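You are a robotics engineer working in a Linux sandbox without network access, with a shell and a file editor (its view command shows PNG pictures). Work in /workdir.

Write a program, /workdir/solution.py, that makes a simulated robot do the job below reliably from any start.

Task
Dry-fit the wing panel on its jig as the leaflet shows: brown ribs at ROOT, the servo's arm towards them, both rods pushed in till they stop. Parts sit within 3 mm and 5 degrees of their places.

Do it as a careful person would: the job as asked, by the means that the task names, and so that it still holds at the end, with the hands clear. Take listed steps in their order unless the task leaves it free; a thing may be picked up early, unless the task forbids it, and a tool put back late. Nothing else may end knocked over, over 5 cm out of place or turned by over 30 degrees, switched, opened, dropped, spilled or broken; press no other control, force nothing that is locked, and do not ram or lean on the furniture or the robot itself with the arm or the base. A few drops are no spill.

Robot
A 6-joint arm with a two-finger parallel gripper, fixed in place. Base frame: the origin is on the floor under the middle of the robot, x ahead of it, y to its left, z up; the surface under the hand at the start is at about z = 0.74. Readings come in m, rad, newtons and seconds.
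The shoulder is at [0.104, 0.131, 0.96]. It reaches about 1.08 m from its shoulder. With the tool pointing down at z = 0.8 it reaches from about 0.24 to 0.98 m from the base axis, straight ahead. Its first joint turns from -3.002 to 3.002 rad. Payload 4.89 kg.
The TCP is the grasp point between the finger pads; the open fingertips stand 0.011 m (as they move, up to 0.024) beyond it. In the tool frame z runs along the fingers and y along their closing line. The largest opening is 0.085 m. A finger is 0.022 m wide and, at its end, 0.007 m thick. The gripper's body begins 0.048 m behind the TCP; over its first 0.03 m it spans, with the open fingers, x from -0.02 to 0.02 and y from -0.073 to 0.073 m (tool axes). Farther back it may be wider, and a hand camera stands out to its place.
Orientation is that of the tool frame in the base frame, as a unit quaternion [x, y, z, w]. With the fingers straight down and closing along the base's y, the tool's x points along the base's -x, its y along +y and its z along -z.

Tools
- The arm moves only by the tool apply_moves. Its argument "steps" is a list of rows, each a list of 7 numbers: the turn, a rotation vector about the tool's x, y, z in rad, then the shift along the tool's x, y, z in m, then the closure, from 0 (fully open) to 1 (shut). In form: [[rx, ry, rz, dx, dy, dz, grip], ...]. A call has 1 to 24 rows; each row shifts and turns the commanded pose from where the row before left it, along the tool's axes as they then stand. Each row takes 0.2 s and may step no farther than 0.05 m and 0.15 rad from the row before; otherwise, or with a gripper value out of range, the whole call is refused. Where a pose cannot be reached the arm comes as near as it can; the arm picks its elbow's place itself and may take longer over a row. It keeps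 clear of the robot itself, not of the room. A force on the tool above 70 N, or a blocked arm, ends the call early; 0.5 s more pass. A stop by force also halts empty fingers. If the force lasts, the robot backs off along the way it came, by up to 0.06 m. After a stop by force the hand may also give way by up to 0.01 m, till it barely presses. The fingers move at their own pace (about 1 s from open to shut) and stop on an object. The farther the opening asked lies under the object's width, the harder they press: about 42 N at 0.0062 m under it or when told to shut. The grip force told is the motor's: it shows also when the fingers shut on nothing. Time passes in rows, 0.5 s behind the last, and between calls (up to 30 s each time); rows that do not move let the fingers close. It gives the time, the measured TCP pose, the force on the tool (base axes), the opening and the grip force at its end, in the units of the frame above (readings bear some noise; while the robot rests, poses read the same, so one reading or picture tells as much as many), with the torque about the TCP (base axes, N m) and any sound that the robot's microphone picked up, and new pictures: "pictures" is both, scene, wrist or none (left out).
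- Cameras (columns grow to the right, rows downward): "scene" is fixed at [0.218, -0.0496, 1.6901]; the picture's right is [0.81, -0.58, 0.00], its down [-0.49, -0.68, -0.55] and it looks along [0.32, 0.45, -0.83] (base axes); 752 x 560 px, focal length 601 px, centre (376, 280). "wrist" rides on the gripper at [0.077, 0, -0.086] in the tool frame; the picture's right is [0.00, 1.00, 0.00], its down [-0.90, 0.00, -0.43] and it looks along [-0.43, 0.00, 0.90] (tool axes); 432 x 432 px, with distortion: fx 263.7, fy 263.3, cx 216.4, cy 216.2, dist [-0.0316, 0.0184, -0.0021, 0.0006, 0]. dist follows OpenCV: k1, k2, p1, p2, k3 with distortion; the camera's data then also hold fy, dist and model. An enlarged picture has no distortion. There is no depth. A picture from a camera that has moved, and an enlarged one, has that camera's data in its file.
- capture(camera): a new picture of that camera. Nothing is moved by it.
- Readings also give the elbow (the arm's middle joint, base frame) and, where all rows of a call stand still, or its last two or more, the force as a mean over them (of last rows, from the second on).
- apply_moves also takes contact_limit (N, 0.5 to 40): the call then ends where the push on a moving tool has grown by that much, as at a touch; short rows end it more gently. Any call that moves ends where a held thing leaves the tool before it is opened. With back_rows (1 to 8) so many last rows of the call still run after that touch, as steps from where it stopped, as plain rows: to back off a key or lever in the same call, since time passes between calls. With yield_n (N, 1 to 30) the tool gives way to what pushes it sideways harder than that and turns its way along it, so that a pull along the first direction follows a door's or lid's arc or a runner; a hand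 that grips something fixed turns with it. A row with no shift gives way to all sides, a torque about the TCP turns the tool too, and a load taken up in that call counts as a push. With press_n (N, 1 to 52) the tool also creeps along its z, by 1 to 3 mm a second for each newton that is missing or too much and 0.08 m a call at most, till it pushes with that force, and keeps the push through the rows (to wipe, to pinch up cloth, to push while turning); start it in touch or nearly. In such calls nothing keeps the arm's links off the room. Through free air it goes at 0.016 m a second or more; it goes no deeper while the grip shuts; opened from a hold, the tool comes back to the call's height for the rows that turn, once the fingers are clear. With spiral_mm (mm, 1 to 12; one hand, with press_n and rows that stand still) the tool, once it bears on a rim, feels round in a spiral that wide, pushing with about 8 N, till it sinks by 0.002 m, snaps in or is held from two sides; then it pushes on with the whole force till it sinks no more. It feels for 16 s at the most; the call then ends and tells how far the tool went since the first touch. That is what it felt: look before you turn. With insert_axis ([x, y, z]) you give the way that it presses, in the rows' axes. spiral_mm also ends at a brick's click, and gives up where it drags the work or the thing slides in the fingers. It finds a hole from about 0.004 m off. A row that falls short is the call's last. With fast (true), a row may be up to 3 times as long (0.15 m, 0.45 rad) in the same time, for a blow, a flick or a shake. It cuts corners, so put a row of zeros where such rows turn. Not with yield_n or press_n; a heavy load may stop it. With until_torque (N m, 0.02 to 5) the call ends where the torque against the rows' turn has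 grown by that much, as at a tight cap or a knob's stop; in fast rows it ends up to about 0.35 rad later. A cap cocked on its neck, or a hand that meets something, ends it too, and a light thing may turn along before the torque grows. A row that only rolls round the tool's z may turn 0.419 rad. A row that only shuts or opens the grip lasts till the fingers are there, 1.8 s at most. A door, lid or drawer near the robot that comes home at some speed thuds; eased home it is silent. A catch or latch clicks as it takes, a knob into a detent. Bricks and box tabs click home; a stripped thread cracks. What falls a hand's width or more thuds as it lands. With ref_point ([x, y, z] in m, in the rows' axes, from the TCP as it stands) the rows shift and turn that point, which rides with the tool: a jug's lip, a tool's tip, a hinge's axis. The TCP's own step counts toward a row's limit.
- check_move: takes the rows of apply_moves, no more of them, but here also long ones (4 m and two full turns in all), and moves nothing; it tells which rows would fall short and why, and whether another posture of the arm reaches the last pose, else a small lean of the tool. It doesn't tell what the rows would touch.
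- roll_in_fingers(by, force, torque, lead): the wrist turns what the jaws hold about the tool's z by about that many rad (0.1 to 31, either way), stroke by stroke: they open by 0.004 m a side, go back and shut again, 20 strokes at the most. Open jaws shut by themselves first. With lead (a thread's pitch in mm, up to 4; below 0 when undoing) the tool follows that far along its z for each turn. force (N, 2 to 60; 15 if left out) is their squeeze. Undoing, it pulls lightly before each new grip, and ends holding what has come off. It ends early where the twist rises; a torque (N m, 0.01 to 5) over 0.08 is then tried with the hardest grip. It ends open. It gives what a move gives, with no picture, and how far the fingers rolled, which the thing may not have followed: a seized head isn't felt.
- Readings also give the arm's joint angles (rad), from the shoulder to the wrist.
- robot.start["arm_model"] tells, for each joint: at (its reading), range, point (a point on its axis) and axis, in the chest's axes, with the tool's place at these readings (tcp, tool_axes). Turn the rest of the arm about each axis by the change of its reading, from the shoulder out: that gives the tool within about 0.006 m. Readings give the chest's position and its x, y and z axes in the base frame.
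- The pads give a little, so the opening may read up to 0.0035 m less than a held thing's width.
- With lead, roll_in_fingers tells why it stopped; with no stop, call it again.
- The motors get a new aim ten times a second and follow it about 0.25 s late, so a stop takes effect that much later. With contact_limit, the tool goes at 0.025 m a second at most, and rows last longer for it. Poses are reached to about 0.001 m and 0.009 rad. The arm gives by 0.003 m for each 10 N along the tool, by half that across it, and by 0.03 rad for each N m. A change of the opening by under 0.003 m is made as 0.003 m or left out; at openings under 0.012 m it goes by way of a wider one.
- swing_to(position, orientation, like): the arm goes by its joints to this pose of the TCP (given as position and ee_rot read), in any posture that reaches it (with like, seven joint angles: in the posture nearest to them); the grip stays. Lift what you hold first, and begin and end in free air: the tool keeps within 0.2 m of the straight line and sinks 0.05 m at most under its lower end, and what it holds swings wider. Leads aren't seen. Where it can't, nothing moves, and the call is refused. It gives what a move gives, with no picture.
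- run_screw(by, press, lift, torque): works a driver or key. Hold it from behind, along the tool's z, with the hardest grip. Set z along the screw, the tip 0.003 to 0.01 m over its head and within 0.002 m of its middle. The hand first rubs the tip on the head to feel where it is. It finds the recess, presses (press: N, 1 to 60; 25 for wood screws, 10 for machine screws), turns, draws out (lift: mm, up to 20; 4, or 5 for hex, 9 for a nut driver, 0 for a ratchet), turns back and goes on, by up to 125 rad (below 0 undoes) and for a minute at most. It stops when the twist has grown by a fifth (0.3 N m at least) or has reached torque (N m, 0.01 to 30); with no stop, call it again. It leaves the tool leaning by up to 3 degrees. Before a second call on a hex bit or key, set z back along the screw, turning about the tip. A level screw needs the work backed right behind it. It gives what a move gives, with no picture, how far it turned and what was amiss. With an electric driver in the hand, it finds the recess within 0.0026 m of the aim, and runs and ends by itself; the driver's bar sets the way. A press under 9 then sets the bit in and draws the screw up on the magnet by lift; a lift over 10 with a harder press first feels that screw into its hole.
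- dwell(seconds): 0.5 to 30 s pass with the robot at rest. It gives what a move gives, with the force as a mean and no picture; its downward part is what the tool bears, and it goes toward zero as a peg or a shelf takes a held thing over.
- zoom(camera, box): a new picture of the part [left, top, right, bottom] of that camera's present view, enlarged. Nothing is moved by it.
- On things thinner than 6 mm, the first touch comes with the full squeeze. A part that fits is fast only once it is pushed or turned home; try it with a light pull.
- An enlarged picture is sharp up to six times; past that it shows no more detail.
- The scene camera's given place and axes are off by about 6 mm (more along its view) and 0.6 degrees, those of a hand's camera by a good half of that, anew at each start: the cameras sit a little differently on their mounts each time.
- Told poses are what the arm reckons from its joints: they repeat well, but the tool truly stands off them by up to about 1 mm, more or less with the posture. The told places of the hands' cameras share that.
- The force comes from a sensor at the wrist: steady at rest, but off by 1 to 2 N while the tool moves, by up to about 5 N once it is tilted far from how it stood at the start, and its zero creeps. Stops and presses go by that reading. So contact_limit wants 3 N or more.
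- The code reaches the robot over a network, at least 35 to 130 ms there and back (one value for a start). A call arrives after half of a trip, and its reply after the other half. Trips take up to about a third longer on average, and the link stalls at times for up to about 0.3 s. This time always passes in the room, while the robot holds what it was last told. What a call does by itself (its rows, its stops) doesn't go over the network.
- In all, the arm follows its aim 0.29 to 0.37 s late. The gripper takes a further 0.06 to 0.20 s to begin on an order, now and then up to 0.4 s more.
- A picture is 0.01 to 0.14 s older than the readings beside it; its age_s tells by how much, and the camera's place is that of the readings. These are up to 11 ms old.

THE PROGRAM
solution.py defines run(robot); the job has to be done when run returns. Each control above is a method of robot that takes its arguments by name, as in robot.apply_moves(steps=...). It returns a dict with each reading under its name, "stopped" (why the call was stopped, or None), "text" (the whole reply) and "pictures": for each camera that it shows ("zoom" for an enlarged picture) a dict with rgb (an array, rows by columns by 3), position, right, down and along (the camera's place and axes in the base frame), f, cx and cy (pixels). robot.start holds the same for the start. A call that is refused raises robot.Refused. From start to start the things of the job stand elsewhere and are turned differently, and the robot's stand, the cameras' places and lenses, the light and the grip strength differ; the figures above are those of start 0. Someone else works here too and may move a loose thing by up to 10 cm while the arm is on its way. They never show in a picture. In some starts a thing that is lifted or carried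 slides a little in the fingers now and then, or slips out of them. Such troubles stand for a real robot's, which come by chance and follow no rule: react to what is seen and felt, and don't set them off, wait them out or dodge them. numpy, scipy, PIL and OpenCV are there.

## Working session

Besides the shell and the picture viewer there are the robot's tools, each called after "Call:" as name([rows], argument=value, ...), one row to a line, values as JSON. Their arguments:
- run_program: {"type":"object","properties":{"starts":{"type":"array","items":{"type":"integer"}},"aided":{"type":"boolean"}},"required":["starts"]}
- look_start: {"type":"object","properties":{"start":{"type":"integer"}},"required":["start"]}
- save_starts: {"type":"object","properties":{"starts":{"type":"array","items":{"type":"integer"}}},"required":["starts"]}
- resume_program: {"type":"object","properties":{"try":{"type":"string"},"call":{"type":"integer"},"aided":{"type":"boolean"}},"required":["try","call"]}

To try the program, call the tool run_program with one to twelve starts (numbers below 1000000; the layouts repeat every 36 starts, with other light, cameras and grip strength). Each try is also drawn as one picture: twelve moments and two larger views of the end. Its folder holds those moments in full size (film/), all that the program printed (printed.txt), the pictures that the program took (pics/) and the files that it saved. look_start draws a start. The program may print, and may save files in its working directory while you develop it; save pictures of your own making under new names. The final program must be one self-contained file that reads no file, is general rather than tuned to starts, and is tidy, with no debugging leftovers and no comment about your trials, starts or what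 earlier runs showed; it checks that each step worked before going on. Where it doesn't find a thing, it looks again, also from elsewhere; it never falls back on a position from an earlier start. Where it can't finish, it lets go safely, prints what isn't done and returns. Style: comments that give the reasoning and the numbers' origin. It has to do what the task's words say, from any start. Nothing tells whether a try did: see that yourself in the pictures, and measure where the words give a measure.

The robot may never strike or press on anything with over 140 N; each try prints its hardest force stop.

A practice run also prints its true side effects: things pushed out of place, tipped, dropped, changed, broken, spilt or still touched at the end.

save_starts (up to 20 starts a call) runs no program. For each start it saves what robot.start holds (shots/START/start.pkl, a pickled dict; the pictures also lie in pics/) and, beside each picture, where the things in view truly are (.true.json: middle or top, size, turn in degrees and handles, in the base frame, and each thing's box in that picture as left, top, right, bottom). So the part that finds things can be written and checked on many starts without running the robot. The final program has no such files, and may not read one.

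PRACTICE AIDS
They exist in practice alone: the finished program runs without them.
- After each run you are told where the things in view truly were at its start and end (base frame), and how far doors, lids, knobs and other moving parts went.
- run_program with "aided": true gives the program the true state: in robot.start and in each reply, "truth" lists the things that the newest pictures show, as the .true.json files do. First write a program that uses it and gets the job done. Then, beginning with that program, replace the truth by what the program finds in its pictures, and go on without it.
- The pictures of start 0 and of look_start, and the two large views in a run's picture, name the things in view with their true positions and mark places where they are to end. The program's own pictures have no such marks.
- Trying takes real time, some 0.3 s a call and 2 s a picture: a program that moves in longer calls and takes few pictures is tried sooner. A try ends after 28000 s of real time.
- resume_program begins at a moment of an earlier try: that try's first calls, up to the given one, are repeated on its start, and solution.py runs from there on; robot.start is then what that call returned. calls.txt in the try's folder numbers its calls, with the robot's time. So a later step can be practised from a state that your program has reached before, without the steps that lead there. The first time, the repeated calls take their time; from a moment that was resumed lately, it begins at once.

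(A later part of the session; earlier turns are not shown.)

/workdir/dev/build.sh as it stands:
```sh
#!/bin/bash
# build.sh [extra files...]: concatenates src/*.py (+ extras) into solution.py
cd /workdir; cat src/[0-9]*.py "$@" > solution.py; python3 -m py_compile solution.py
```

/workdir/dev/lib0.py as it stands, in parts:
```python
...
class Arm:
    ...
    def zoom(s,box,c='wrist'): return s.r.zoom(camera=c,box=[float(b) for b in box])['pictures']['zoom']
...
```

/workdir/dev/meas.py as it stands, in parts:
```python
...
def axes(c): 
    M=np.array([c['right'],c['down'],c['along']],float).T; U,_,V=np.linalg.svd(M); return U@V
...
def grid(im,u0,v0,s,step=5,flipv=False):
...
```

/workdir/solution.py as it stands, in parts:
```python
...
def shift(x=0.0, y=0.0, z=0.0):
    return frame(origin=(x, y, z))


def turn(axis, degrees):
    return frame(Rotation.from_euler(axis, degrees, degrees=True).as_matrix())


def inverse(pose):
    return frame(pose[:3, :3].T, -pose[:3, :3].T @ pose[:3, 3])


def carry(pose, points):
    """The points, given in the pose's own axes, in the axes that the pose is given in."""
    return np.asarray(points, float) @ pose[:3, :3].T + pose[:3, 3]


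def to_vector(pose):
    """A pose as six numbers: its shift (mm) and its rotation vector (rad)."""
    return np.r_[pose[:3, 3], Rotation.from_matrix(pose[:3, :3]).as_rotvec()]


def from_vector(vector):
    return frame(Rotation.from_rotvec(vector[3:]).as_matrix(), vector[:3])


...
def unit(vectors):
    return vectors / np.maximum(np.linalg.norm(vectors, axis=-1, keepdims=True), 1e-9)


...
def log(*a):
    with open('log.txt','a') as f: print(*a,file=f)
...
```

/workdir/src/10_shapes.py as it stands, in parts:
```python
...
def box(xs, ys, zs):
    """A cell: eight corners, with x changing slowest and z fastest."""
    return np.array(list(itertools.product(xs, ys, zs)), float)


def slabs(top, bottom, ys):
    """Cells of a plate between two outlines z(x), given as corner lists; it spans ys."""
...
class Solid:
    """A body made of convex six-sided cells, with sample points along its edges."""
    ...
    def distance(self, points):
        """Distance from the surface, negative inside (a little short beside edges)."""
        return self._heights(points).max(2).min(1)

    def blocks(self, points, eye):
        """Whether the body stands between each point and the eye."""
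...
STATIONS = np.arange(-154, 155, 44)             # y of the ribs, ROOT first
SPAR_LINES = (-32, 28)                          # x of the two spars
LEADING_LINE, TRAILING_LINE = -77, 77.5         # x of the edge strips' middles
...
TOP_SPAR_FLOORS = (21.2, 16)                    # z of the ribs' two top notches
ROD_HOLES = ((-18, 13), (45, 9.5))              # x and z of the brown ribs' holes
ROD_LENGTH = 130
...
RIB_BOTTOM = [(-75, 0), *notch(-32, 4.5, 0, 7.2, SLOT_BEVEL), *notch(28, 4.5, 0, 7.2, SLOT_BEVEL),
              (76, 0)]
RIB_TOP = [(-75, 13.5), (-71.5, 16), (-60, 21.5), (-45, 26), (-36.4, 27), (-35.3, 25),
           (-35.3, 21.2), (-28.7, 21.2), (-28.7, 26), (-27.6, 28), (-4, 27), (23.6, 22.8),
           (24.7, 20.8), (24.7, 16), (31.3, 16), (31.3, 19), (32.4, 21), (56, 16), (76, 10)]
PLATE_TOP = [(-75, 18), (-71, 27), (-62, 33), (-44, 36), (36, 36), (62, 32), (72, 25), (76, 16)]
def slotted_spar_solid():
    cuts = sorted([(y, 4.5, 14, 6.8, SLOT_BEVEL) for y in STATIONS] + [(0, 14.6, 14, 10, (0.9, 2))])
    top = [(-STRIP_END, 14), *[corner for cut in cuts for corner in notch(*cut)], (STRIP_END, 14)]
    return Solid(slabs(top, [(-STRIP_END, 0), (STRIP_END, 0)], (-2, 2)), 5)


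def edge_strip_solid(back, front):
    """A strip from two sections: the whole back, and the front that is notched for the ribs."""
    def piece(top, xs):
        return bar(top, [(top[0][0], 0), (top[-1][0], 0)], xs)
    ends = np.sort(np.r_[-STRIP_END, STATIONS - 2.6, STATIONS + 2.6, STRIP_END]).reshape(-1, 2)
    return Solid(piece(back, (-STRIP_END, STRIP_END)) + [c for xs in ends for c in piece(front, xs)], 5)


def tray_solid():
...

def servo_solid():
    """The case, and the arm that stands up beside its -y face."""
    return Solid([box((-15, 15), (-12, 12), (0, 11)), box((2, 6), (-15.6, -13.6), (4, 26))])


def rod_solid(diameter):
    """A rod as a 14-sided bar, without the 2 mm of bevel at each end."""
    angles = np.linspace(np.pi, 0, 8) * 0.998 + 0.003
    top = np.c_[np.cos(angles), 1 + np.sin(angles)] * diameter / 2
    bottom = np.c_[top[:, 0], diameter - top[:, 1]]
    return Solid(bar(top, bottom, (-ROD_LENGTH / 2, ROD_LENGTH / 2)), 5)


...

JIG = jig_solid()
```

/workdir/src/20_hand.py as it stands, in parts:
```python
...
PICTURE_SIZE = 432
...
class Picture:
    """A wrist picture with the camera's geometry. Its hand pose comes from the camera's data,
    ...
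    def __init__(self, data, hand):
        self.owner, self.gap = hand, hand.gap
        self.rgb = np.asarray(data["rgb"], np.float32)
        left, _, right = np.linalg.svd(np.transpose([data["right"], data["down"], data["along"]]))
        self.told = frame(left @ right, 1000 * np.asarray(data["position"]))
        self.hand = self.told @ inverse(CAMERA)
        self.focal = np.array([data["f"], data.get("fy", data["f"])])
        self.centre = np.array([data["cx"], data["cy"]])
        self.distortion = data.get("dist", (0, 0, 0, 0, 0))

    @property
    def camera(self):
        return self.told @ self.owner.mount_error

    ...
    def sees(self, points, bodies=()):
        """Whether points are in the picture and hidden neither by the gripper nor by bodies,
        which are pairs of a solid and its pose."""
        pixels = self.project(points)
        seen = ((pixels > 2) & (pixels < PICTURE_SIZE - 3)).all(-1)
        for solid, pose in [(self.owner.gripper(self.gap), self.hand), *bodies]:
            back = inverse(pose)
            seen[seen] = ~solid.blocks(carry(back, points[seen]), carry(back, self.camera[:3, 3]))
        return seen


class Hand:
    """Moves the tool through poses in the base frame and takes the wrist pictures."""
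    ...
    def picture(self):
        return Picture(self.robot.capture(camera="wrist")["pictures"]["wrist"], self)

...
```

View /tmp/m1.png

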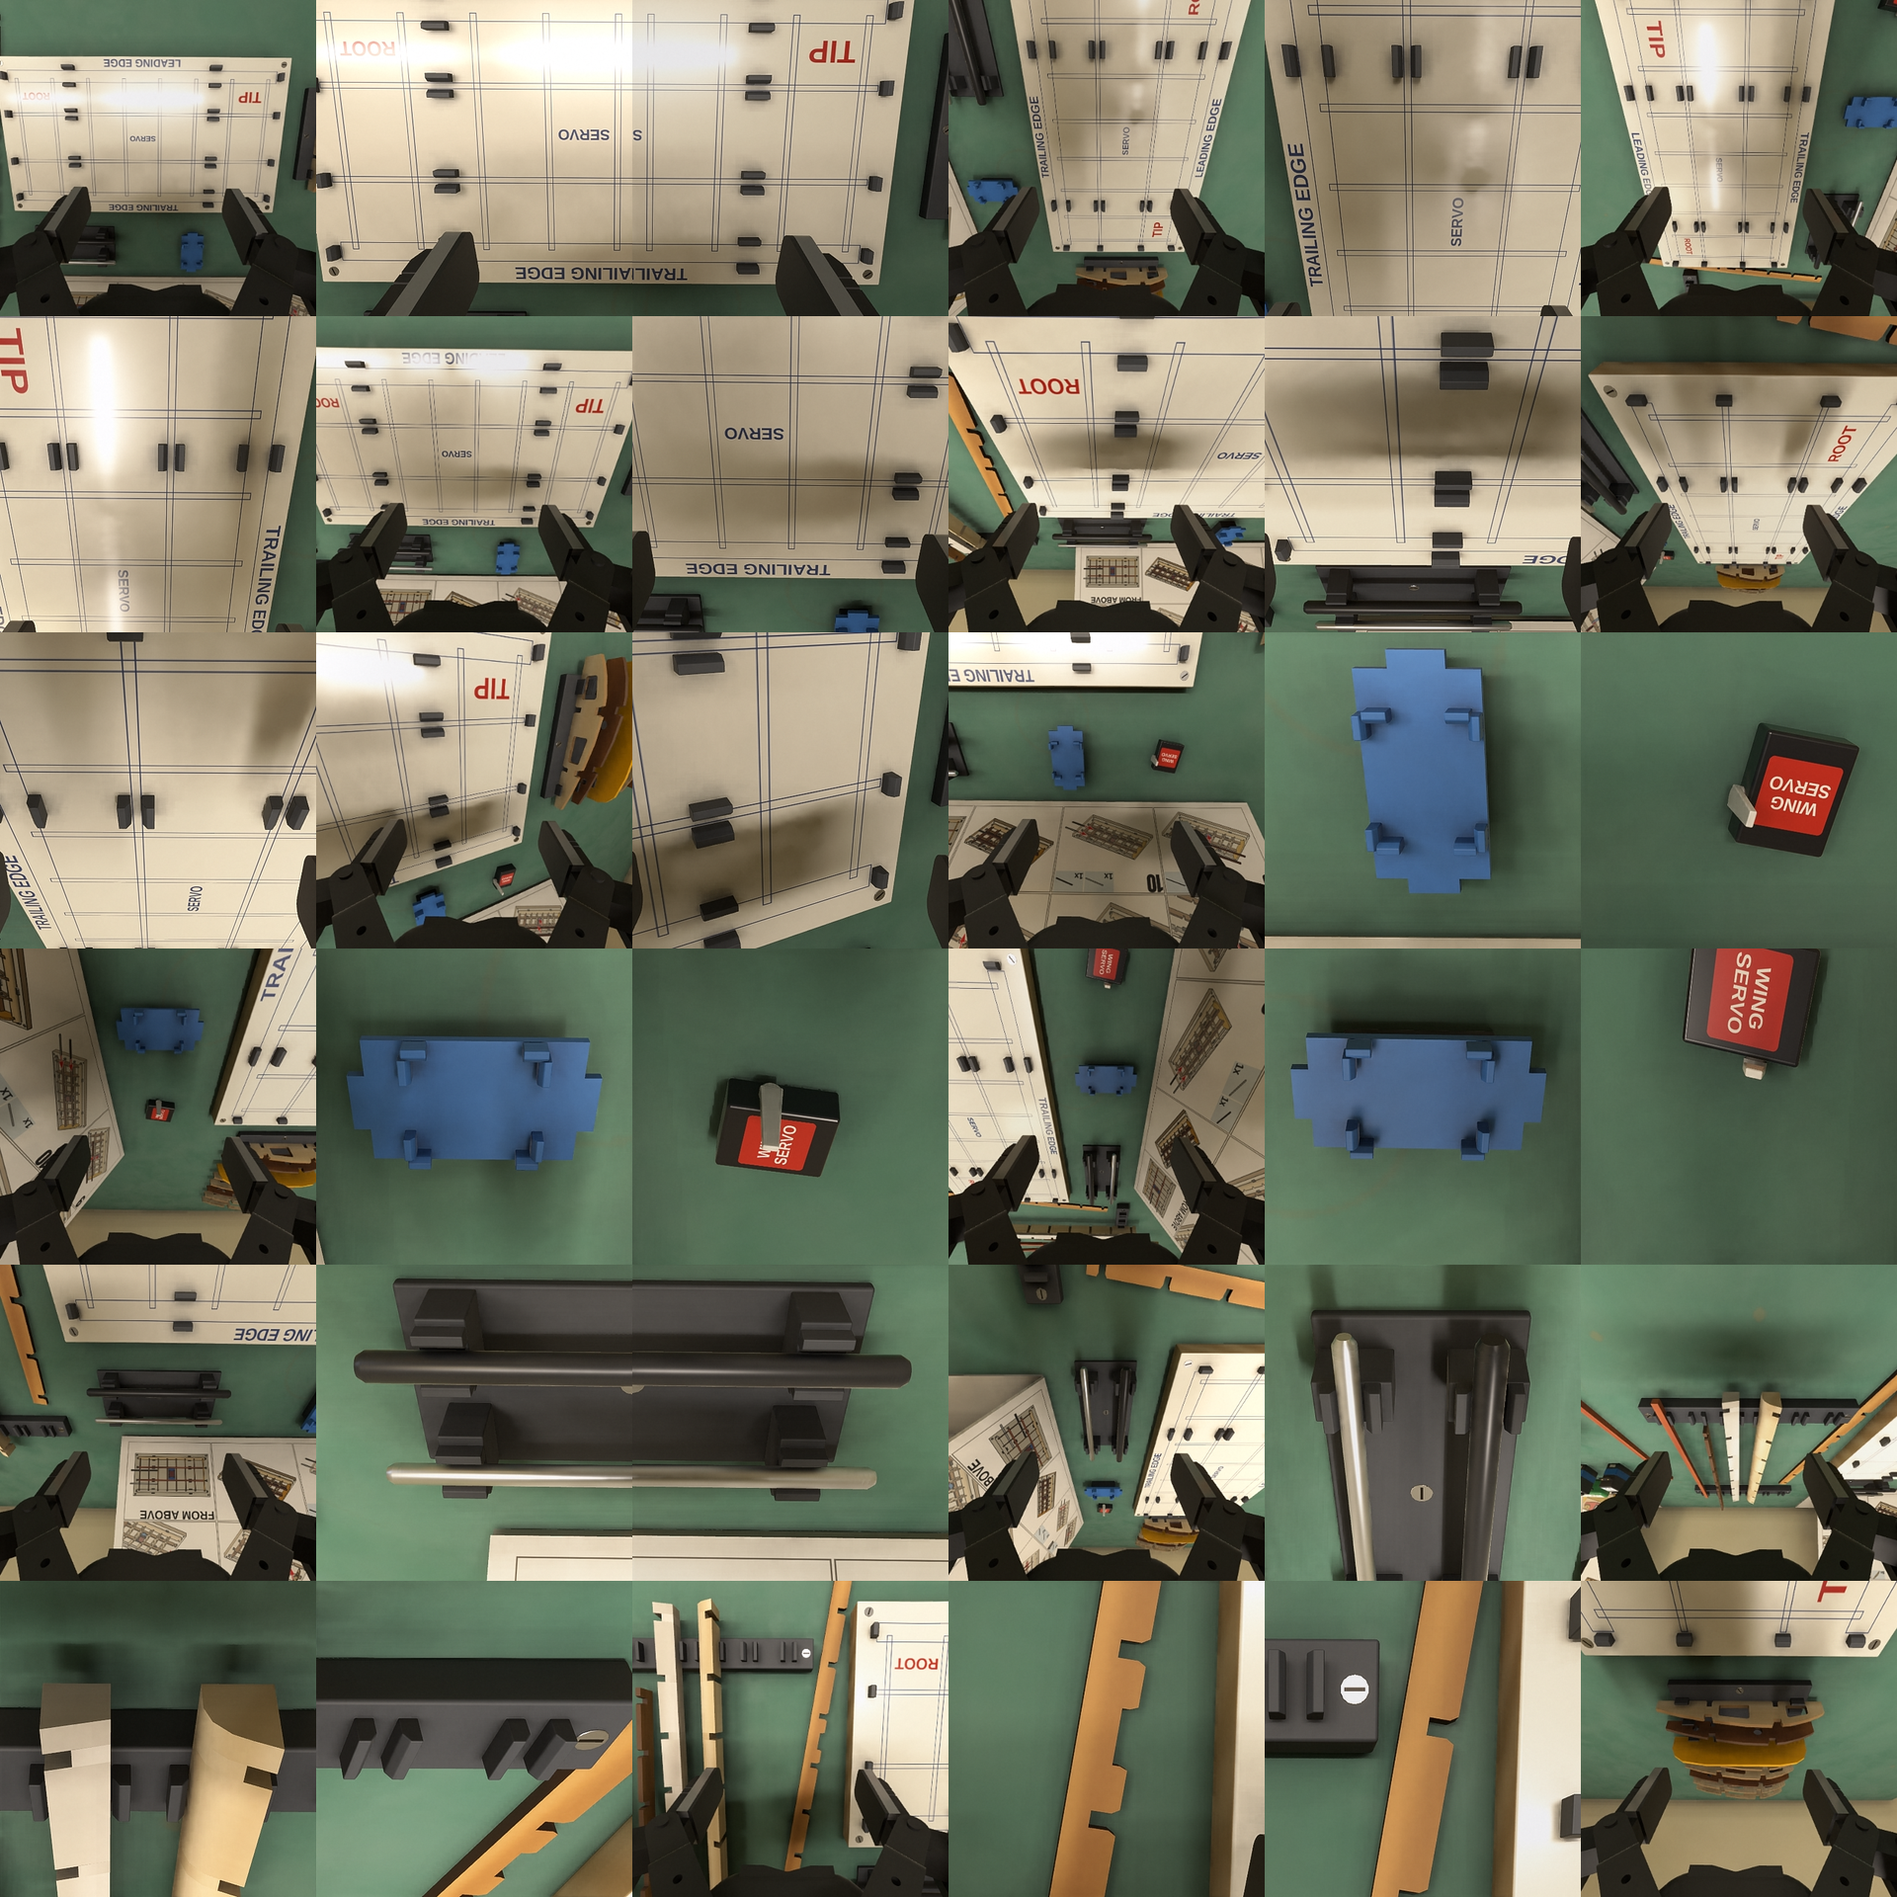

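```bash
cd /workdir && python3 - <<'E'
import re
s=open('src/10_shapes.py').read()
s=s.replace('''def servo_solid():
    """The case, and the arm that stands up beside its -y face."""
    return Solid([box((-15, 15), (-12, 12), (0, 11)), box((2, 6), (-15.6, -13.6), (4, 26))])
''','''def servo_solid():
    """The case, and the arm that stands up beside its +x face."""
    return Solid([box((-12, 12), (-15, 15), (0, 11)), box((13.6, 15.6), (2, 6), (4, 26))], 2)
''')
open('src/10_shapes.py','w').write(s)
s=open('src/20_hand.py').read()
s=s.replace('''        self.distortion = data.get("dist", (0, 0, 0, 0, 0))
''','''        self.distortion = data.get("dist", (0, 0, 0, 0, 0))
        self.limit = np.array(self.rgb.shape[1::-1]) - 3
''').replace("(pixels < PICTURE_SIZE - 3)","(pixels < self.limit)")
open('src/20_hand.py','w').write(s)
E
cat > src/15_kinds.py <<'E'
class Kind:
    """A kind of part: its shape, its colours and its places on the jig."""

    def __init__(self, name, solid, colours, places, alike=(), rolls=(0,)):
        self.name, self.solid, self.colours, self.places = name, solid, colours, places
        self.rolls = rolls              # turns about its length, in degrees, on which it can rest
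        middle = shift(*solid.middle * (0, 1, 1))
        # Turns that leave the part looking and fitting the same.
        self.alike = [np.eye(4)] + [middle @ way @ inverse(middle) for way in alike]


def make_kit():
    """The kinds of parts, in the order in which the leaflet fits them."""
    spanwise, end_for_end = turn("z", -90), [turn("z", 180)]
    rib = Solid(slabs(RIB_TOP, RIB_BOTTOM, (-2, 2)))
    leading = edge_strip_solid([(-7, 6), (-5.5, 9.7), (-2, 12.7), (1.4, 14)], [(1.4, 14), (7, 16)])
    trailing = edge_strip_solid([(-6.5, 9), (0.9, 10.4)], [(0.9, 10.4), (6.5, 11.5)])
    top_spar = Solid([box((-156, 156), (-3, 3), (0, 6))], 5)
    kit = [
        Kind("slotted spar", slotted_spar_solid(), [],
             [shift(x) @ spanwise for x in SPAR_LINES], end_for_end),
        Kind("leading edge strip", leading, [], [shift(LEADING_LINE) @ spanwise]),
        Kind("trailing edge strip", trailing, [], [shift(TRAILING_LINE) @ turn("z", 90)]),
        Kind("servo tray", tray_solid(), [], [shift(-2, 0, 10)], end_for_end),
        Kind("servo", servo_solid(), [], [shift(-2, 0, 13) @ spanwise]),
        Kind("brown rib", rib, [], [shift(0, y) for y in STATIONS[:2]]),
        Kind("pale rib", rib, [], [shift(0, y) for y in STATIONS[2:7]]),
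        Kind("tip plate", Solid(slabs(PLATE_TOP, RIB_BOTTOM, (-2, 2))), [], [shift(0, STATIONS[7])]),
        Kind("top spar", top_spar, [],
             [shift(x, -4.6, z) @ spanwise for x, z in zip(SPAR_LINES, TOP_SPAR_FLOORS)], end_for_end),
    ]
    rod_middle = STATIONS[2] - 2 - ROD_LENGTH / 2
    for name, diameter, colours, (x, z) in zip(("black rod", "steel rod"), (8, 6), ([], []), ROD_HOLES):
        kit.append(Kind(name, rod_solid(diameter), colours,
                        [shift(x, rod_middle, z - diameter / 2) @ spanwise], end_for_end))
    return kit


E
cat > src/30_fit.py <<'E'
# ---------------------------------------------------------------------------------------------
# Fitting a solid to pictures
# ---------------------------------------------------------------------------------------------

STEP = 0.5                                      # px between the samples of a colour profile


class Marks:
    """Model points in one picture, and for each the few places across its edge where the
    picture shows an edge (or a printed line): offsets in px, and strengths from 0 to 1."""

    def __init__(self, picture, pose, points, tangents, reach):
        self.picture, self.points = picture, points
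        world = carry(pose, points)
        self.pixels = picture.project(world)
        along = picture.project(world + 0.5 * tangents @ pose[:3, :3].T) - self.pixels
        self.normals = unit(along[:, ::-1] * (1, -1))
        # The few edges that cross a part's length are all that fixes it lengthwise.
        self.crossing = np.abs(tangents[:, 0]) < 0.7
        self.reach = reach
        steps = int(np.ceil((reach + 3) / STEP))
        self.grid = np.arange(-steps, steps + 1) * STEP
        line = self.pixels[:, None] + self.grid[:, None] * self.normals[:, None]
        self.profiles = np.mean([picture.colours(line + k * unit(along)[:, None])
                                 for k in (-1, 0, 1)], 0)
        self.inside = ((line > 0) & (line < picture.limit + 2)).all(-1)

    def shifted(self, values, pixels):
        return np.roll(values, -int(pixels / STEP), 1)

    def keep_peaks(self, response, strength):
        before, after = np.roll(response, 1, 1), np.roll(response, -1, 1)
        peak = (response > before) & (response >= after) & (np.abs(self.grid) <= self.reach)
        between = (before - after) / (2 * np.minimum(before + after - 2 * response, -1e-6))
        strength = strength * peak * self.inside
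        best = np.argsort(-strength, 1)[:, :2 + int(self.reach / 3)]
        self.offsets = np.take_along_axis(self.grid + STEP * between, best, 1)
        self.strengths = np.take_along_axis(strength, best, 1)
        return self


def edge_marks(picture, solid, pose, colours, bodies, reach):
    """Marks on the solid's visible edges. They count the more, the better the colours on their
    two sides agree with where the solid is."""
    world = carry(pose, solid.points)
    eye = carry(inverse(pose), picture.camera[:3, 3])
    rays = solid.points - eye
    sideways = np.cross(unit(rays), solid.tangents)
    seen = np.linalg.norm(sideways, axis=1) > 0.3           # an edge seen end on has no direction
    seen[seen] = picture.sees(world[seen], [*bodies, (solid, pose)])
    if seen.sum() < 6:
        return None
    points, rays, sideways = solid.points[seen], rays[seen], unit(sideways[seen])
    marks = Marks(picture, pose, points, solid.tangents[seen], reach)
    towards = picture.project(carry(pose, points + sideways)) - marks.pixels
    sideways *= np.sign((towards * marks.normals).sum(1))[:, None]
    covered = [solid.blocks(points + 0.5 * side * sideways + 0.2 * rays, eye) for side in (-1, 1)]
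    marks.outline = covered[0] != covered[1]

    change = np.linalg.norm(marks.shifted(marks.profiles, 1) - marks.shifted(marks.profiles, -1), axis=2)
    # Contrast, with a floor that keeps the grain in dark places from counting.
    contrast = change / (np.linalg.norm(marks.profiles, axis=2) + 60)
    strength = contrast ** 2 / (contrast ** 2 + 0.07 ** 2)
    if colours:
        likeness = picture.owner.likeness(marks.profiles, colours)
        sides = [np.maximum(marks.shifted(likeness, 1.5 * side), marks.shifted(likeness, 2.5 * side))
                 for side in (-1, 1)]
        inner = np.where(covered[0][:, None], sides[0], sides[1])
        outer = np.where(covered[0][:, None], sides[1], sides[0])
        strength *= np.where(marks.outline[:, None], (0.1 + 0.9 * inner) * (1 - 0.5 * outer),
                             0.05 + 0.45 * np.minimum(*sides))
    return marks.keep_peaks(change, strength)


def line_marks(picture, pose, bodies, reach):
    """Marks on the thin dark lines that are printed on the jig."""
    points, tangents = JIG_LINES
    seen = picture.sees(carry(pose, points + (0, 0, 0.05)), [*bodies, (JIG, pose)])
    if seen.sum() < 6:
        return None
    marks = Marks(picture, pose, points[seen], tangents[seen], reach)
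    red = marks.profiles[..., 0] + 10                       # blue ink is darkest in the red
    before, after = marks.shifted(red, -2), marks.shifted(red, 2)
    depth = np.maximum(1 - red / np.minimum(before, after), 0)
    marks.outline = np.ones(seen.sum(), bool)
    return marks.keep_peaks(before + after - 2 * red, depth ** 2 / (depth ** 2 + 0.04 ** 2))


def solve(marks, project, sigmas, start, tries):
    """The small change (a vector, with prior spread sigmas about zero) that lays the points on
    their marks, and the share of the points that then lie on one.

    project(marks, change) gives the points' pixels; the marks were taken at the change start."""
    def across(change):
        return np.concatenate([((project(m, change) - m.pixels) * m.normals).sum(1) for m in marks])

    slopes = np.transpose([across(start + 0.01 * step) / 0.01 for step in np.diag(sigmas)])
    offsets = np.concatenate([m.offsets for m in marks]) + (slopes @ (start / sigmas))[:, None]
    strengths = np.concatenate([m.strengths for m in marks])
    crossing = np.concatenate([m.crossing for m in marks])
    # Crossing edges weigh more, up to half of the whole.
    weights = np.where(crossing, np.clip((~crossing).sum() / max(crossing.sum(), 1), 1, 5), 1)
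    weights *= np.where(np.concatenate([m.outline for m in marks]), 1, 0.5)

    def support(changes, blur):
        misses = offsets - (changes @ slopes.T)[..., None]
        return strengths * np.exp(-0.5 * (misses / blur) ** 2)

    def settle(change, blur):
        for blur in np.geomspace(blur, 0.5, 8):
            pull = support(change, blur)
            total = pull.sum(1)
            targets = (pull * offsets).sum(1) / (total + 1e-9)
            # Neighbouring marks share their errors, so each counts as if good to 2 px only.
            trust = weights * total / (total + 0.15) * np.minimum(strengths.max(1) * 2, 1) / (1.5 + blur) ** 2
            change = np.linalg.solve(slopes.T @ (slopes * trust[:, None]) + np.eye(len(sigmas)),
                                     slopes.T @ (trust * targets))
        return change

    def share(change):
        return support(change, 0.8).max(1) @ weights / weights.sum()

    reach = marks[0].reach
    guesses = [start / sigmas]
    if tries:
        draws = np.random.default_rng(0).normal(size=(300, len(sigmas)))
        rough = support(draws, reach / 5).max(2) @ weights
        guesses.extend(draws[np.argsort(-rough)[:tries]])
    best = max((settle(guess, max(reach / 4, 0.8)) for guess in guesses),
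               key=lambda change: share(change) * (1 - 0.004 * change @ change))
    return best * sigmas, share(best)


def fit(solid, colours, pose, pictures, spread, bodies=(), tries=4):
    """The solid's pose refined in the pictures, and how well it is borne out (0 to 1).
    spread: how far it may be off, along (mm) and about (degrees) its own axes."""
    sigmas = np.r_[spread[:3], np.radians(spread[3:])]
    middle = shift(*solid.middle)

    def moved(change):
        return pose @ middle @ from_vector(change) @ inverse(middle)

    def project(marks, change):
        return marks.picture.project(carry(moved(change), marks.points))

    # The first search covers twice the spread, as the nearest picture shows it.
    scale = max(p.focal[0] / np.linalg.norm(p.camera[:3, 3] - carry(pose, solid.middle)) for p in pictures)
    stray = max(*sigmas[:3], *(sigmas[4:] * solid.size[0] / 3))
    change, score = np.zeros(6), 0.0
    for reach, count in ((np.clip(2 * scale * stray, 3, 20), tries), (3, 0)):
        marks = [edge_marks(p, solid, moved(change), colours, bodies, reach) for p in pictures]
        marks = [m for m in marks if m]
        if not marks:
            return pose, 0.0
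        change, score = solve(marks, project, sigmas, change, count)
    return moved(change), score


E
sed -i 's/^JIG = jig_solid()/JIG, JIG_LINES = jig_solid(), printed_lines()/' src/10_shapes.py
cat > dev/off.py <<'E'
import sys,json,glob,pickle,time; sys.path.insert(0,'/workdir')
import solution
from solution import *
from PIL import Image,ImageDraw
class FakeRobot:
    start={'ee_rot':[0,1,0,0],'position':[.6,0,1],'finger_gap':.0852}
def load(f,hand,gap=None):
    d=json.load(open(f[:-4]+'.json')); d['rgb']=np.array(Image.open(f).convert('RGB'))
    p=Picture(d,hand); p.file=f
    if gap is not None: p.gap=gap
    return p
NAMES={'root rib':'brown rib','wing joiner rod':'black rod','locating rod':'steel rod'}
KIT={k.name:k for k in make_kit()}
def truth(s):
    out=[]
    for t in json.load(open(glob.glob(f'/workdir/shots/{s%36}/pics/*scene*.true.json')[0]))['things']:
        k=KIT[NAMES.get(t['name'],t['name'])]; yaw=t['yaw']
        if 'rib' in k.name or 'plate' in k.name: yaw+=90
        if 'trailing' in k.name: yaw+=180
        out.append((k,shift(*np.array(t['centre'])*1000)@turn('z',yaw)@turn('x',-90 if t['tilt']>60 else 0)@shift(*-k.solid.middle),t))
    return out
def draw(p,items,scale=2,crop=None):
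    im=Image.fromarray(np.clip(p.rgb,0,255).astype(np.uint8)).resize((p.rgb.shape[1]*scale,p.rgb.shape[0]*scale),Image.BICUBIC); d=ImageDraw.Draw(im)
    for solid,pose,col in items:
        w=carry(pose,solid.points); eye=carry(inverse(pose),p.camera[:3,3])
        w=w[~solid.blocks(solid.points,eye)]
        for u,v in (p.project(w)+.5)*scale-.5: d.point((round(u),round(v)),fill=col)
    return im
def montage(ims,cols,out='/tmp/m1.png'):
    w=max(i.width for i in ims);h=max(i.height for i in ims)
    M=Image.new('RGB',(w*cols,h*((len(ims)+cols-1)//cols)))
    for k,im in enumerate(ims): M.paste(im,(k%cols*w,k//cols*h))
    M.save(out)
np.set_printoptions(precision=2,suppress=True,linewidth=170)
E
cat > dev/o_col.py <<'E'
from off import *
for s in (0,1,8,17):
    h=Hand(FakeRobot()); pics=[load(f,h) for f in sorted(glob.glob(f'/workdir/runs/010_start{s}/pics/*zoom.png'))]
    tr=truth(s); tp=[T for k,T,t in tr if k.name=='tip plate'][0]
    J=shift(tp[0,3]+6,tp[1,3]-292,758)
    J,sc=fit(JIG,[],J,pics,(4,4,3,.5,.5,.7)); print(s,'jig',to_vector(J),sc)
    def cols(w,bodies):
        return np.concatenate([p.colours(p.project(w[p.sees(w,bodies)])[None])[0] for p in pics if p.sees(w,bodies).any()])
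    g=np.array([(x,y,.1) for x in range(-90,91,10) for y in range(-170,171,10)])
    white=np.median(cols(carry(J,g),[]),0); print('white',white)
    def show(n,c):
        c=(c+8)/(white+8); f=np.c_[np.log(c[:,0]/c[:,1]),np.log(c[:,2]/c[:,1]),np.log(c.mean(1))]
        print('  %-20s'%n,*np.percentile(f,[10,50,90],axis=0).T)
    show('table',cols(carry(J,g*[.4,2,1]+[-170,0,-18]),[]))
    show('jig',cols(carry(J,g),[]))
    seen=set()
    for k,T,t in tr:
        key=(k.name,t['tilt']>60)
        if key in seen: continue
        seen.add(key); t0=time.time()
        T2,sc=fit(k.solid,[],T,pics,(1.5,1.5,1.5,3,1,1))
        S=k.solid; r=np.random.default_rng(0).uniform(S.low,S.high,(600,3)); r=r[S.distance(r)<-1.2]
        show(k.name+' %.2f'%sc,cols(carry(T2,r),[(a.solid,b) for a,b,_ in tr if b is not T and np.linalg.norm(b[:3,3]-T[:3,3])<60]))
E
dev/build.sh && cd dev && time python3 o_col.py
```

```text
0 jig [574.5  432.17 755.9    0.    -0.    -0.01] 0.6315576581746037
white [212.   197.58 171.94]
  table                [-0.32 -0.3  -0.28] [-0.11 -0.08 -0.08] [-0.83 -0.65 -0.41]
  jig                  [-0.04 -0.    0.02] [-0.03  0.01  0.07] [-0.29 -0.    0.18]
  tip plate 0.62       [0.23 0.31 0.4 ] [-1.53 -1.06 -0.79] [-1.27 -1.05 -0.32]
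  pale rib 0.81        [0.17 0.22 0.27] [-0.45 -0.38 -0.28] [-0.78 -0.57 -0.3 ]
  brown rib 0.81       [0.24 0.27 0.29] [-0.27 -0.23 -0.2 ] [-1.16 -0.85 -0.68]
  slotted spar 0.84    [0.25 0.28 0.3 ] [-0.47 -0.42 -0.37] [-0.61 -0.44 -0.34]
  slotted spar 0.74    [0.22 0.24 0.26] [-0.21 -0.18 -0.16] [-0.92 -0.84 -0.79]
  leading edge strip 0.72 [0.07 0.1  0.13] [-0.32 -0.2  -0.16] [-0.98 -0.11 -0.01]
  trailing edge strip 0.90 [0.01 0.02 0.04] [-0.03 -0.01  0.  ] [-0.07  0.01  0.08]
  top spar 0.79        [0.44 0.49 0.52] [-0.29 -0.23 -0.18] [-0.57 -0.51 -0.37]Traceback (most recent call last):
  File "/workdir/dev/o_col.py", line 23, in <module>
    show(k.name+' %.2f'%sc,cols(carry(T2,r),[(a.solid,b) for a,b,_ in tr if b is not T and np.linalg.norm(b[:3,3]-T[:3,3])<60]))
                           ~~~~^^^^^^^^^^^^^^^^^^^^^^^^^^^^^^^^^^^^^^^^^^^^^^^^^^^^^^^^^^^^^^^^^^^^^^^^^^^^^^^^^^^^^^^^^^^^^^^^
  File "/workdir/dev/o_col.py", line 8, in cols
    return np.concatenate([p.colours(p.project(w[p.sees(w,bodies)])[None])[0] for p in pics if p.sees(w,bodies).any()])
           ~~~~~~~~~~~~~~^^^^^^^^^^^^^^^^^^^^^^^^^^^^^^^^^^^^^^^^^^^^^^^^^^^^^^^^^^^^^^^^^^^^^^^^^^^^^^^^^^^^^^^^^^^^^^
ValueError: need at least one array to concatenate

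real	0m2.750s
user	0m2.483s
sys	0m0.320s
```

```bash
cd /workdir/dev && sed -i 's/r=r\[S.distance(r)<-1.2\]/r=r[S.distance(r)<0]; r[:,1]*=.5; r[:,2]=r[:,2]*.6+.4*S.middle[2]/' o_col.py && time python3 o_col.py
```

```text
0 jig [574.5  432.17 755.9    0.    -0.    -0.01] 0.6315576581746037
white [212.   197.58 171.94]
  table                [-0.32 -0.3  -0.28] [-0.11 -0.08 -0.08] [-0.83 -0.65 -0.41]
  jig                  [-0.04 -0.    0.02] [-0.03  0.01  0.07] [-0.29 -0.    0.18]
  tip plate 0.62       [0.26 0.33 0.41] [-1.64 -1.16 -0.83] [-1.2  -1.06 -0.63]
  pale rib 0.81        [0.18 0.22 0.27] [-0.46 -0.39 -0.29] [-0.8  -0.56 -0.31]
  brown rib 0.81       [0.23 0.26 0.29] [-0.27 -0.23 -0.19] [-1.18 -0.86 -0.68]
  slotted spar 0.84    [0.25 0.28 0.3 ] [-0.47 -0.42 -0.37] [-0.63 -0.45 -0.34]
  slotted spar 0.74    [0.21 0.24 0.27] [-0.22 -0.19 -0.15] [-1.09 -0.84 -0.78]
  leading edge strip 0.72 [0.07 0.1  0.12] [-0.23 -0.19 -0.15] [-0.33 -0.08  0.01]
  trailing edge strip 0.90 [0.01 0.02 0.03] [-0.03 -0.01  0.  ] [-0.07  0.01  0.07]
  top spar 0.79        [0.44 0.49 0.52] [-0.3  -0.24 -0.18] [-0.58 -0.51 -0.37]
  black rod 0.62       [-0.03 -0.01  0.02] [0.01 0.05 0.08] [-1.64 -1.36 -0.71]
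  steel rod 0.53       [-0.06 -0.02  0.01] [-0.04  0.02  0.1 ] [-0.73 -0.45  0.16]
1 jig [619.33 133.2  759.65   0.    -0.01  -0.  ] 0.6520563054809607
white [180.81 172.37 151.62]
  table                [-0.33 -0.31 -0.29] [-0.09 -0.08 -0.07] [-0.92 -0.78 -0.68]
  jig                  [-0.03  0.    0.01] [-0.02  0.    0.08] [-0.28  0.    0.19]
  tip plate 0.42       [0.06 0.27 0.33] [-1.3  -0.75 -0.14] [-1.66 -0.69 -0.36]
  pale rib 0.40        [0.13 0.2  0.24] [-0.46 -0.39 -0.34] [-1.3  -1.01 -0.73]
  brown rib 0.26       [-0.04  0.21  0.35] [-0.33 -0.15  0.05] [-1.95 -1.44 -1.05]
  slotted spar 0.50    [-0.28 -0.25 -0.17] [-0.11 -0.07 -0.03] [-1.31 -1.1  -0.98]
  leading edge strip 0.44 [0.08 0.1  0.12] [-0.24 -0.2  -0.16] [-0.38 -0.2  -0.12]
  trailing edge strip 0.43 [0.01 0.02 0.02] [-0.02 -0.    0.01] [-0.2  -0.14 -0.08]
  top spar 0.49        [0.42 0.52 0.57] [-0.32 -0.25 -0.17] [-0.83 -0.71 -0.57]
  black rod 0.38       [-0.13 -0.03  0.  ] [-0.02  0.06  0.12] [-1.6  -1.22 -1.  ]
  steel rod 0.34       [-0.3  -0.11 -0.  ] [-0.07 -0.04  0.05] [-1.16 -0.8  -0.59]
8 jig [573.93 331.04 754.22   0.    -0.     0.  ] 0.7434876468325207
white [175.92 168.89 147.85]
  table                [-0.34 -0.32 -0.3 ] [-0.1  -0.08 -0.07] [-0.72 -0.62 -0.51]
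  jig                  [-0.03 -0.    0.01] [-0.03 -0.    0.06] [-0.26 -0.    0.21]
  tip plate 0.83       [0.25 0.27 0.31] [-1.82 -0.93 -0.63] [-0.69 -0.55 -0.46]
  pale rib 0.75        [0.15 0.2  0.24] [-0.42 -0.37 -0.33] [-0.91 -0.7  -0.53]
  brown rib 0.73       [0.22 0.29 0.37] [-0.46 -0.27 -0.18] [-1.72 -1.42 -1.04]
  slotted spar 0.73    [0.22 0.24 0.28] [-0.53 -0.23 -0.19] [-1.44 -1.02 -0.95]
  leading edge strip 0.71 [0.08 0.09 0.11] [-0.24 -0.2  -0.16] [-0.24 -0.11 -0.  ]
  trailing edge strip 0.80 [0.01 0.02 0.03] [-0.04 -0.02 -0.  ] [-0.21 -0.06  0.03]
  top spar 0.60        [0.43 0.5  0.54] [-0.31 -0.23 -0.18] [-0.74 -0.61 -0.45]
  black rod 0.43       [-0.07 -0.02  0.  ] [-0.02  0.03  0.07] [-1.59 -1.45 -1.15]
  steel rod 0.42       [-0.14 -0.03 -0.01] [-0.08 -0.01  0.06] [-0.84 -0.62 -0.28]
17 jig [573.96 329.8  757.56   0.    -0.     0.  ] 0.7188324678742141
white [161.83 158.18 143.54]
  table                [-0.35 -0.32 -0.3 ] [-0.09 -0.07 -0.05] [-0.71 -0.64 -0.53]
  jig                  [-0.02 -0.    0.01] [-0.03  0.01  0.06] [-0.23  0.    0.21]
  tip plate 0.66       [0.24 0.28 0.32] [-1.47 -0.84 -0.52] [-0.78 -0.55 -0.39]
  pale rib 0.68        [0.16 0.21 0.24] [-0.43 -0.38 -0.35] [-0.95 -0.77 -0.55]
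  brown rib 0.64       [0.22 0.28 0.39] [-0.49 -0.27 -0.18] [-1.71 -1.36 -1.08]
  slotted spar 0.74    [0.25 0.28 0.31] [-0.46 -0.38 -0.32] [-0.68 -0.55 -0.41]
  slotted spar 0.62    [0.19 0.23 0.26] [-0.25 -0.2  -0.14] [-1.23 -1.02 -0.94]
  leading edge strip 0.62 [0.08 0.1  0.12] [-0.25 -0.21 -0.16] [-0.24 -0.17 -0.09]
  trailing edge strip 0.67 [0.   0.01 0.03] [-0.03 -0.01  0.01] [-0.17 -0.07  0.01]
  top spar 0.81        [0.47 0.51 0.55] [-0.31 -0.23 -0.17] [-0.75 -0.63 -0.5 ]
  black rod 0.50       [-0.06 -0.03  0.  ] [0.   0.06 0.1 ] [-1.43 -1.04 -0.75]
  steel rod 0.48       [-0.1  -0.03 -0.01] [-0.05  0.01  0.07] [-0.8  -0.59 -0.07]
real	0m3.569s
user	0m5.345s
sys	0m0.141s
```

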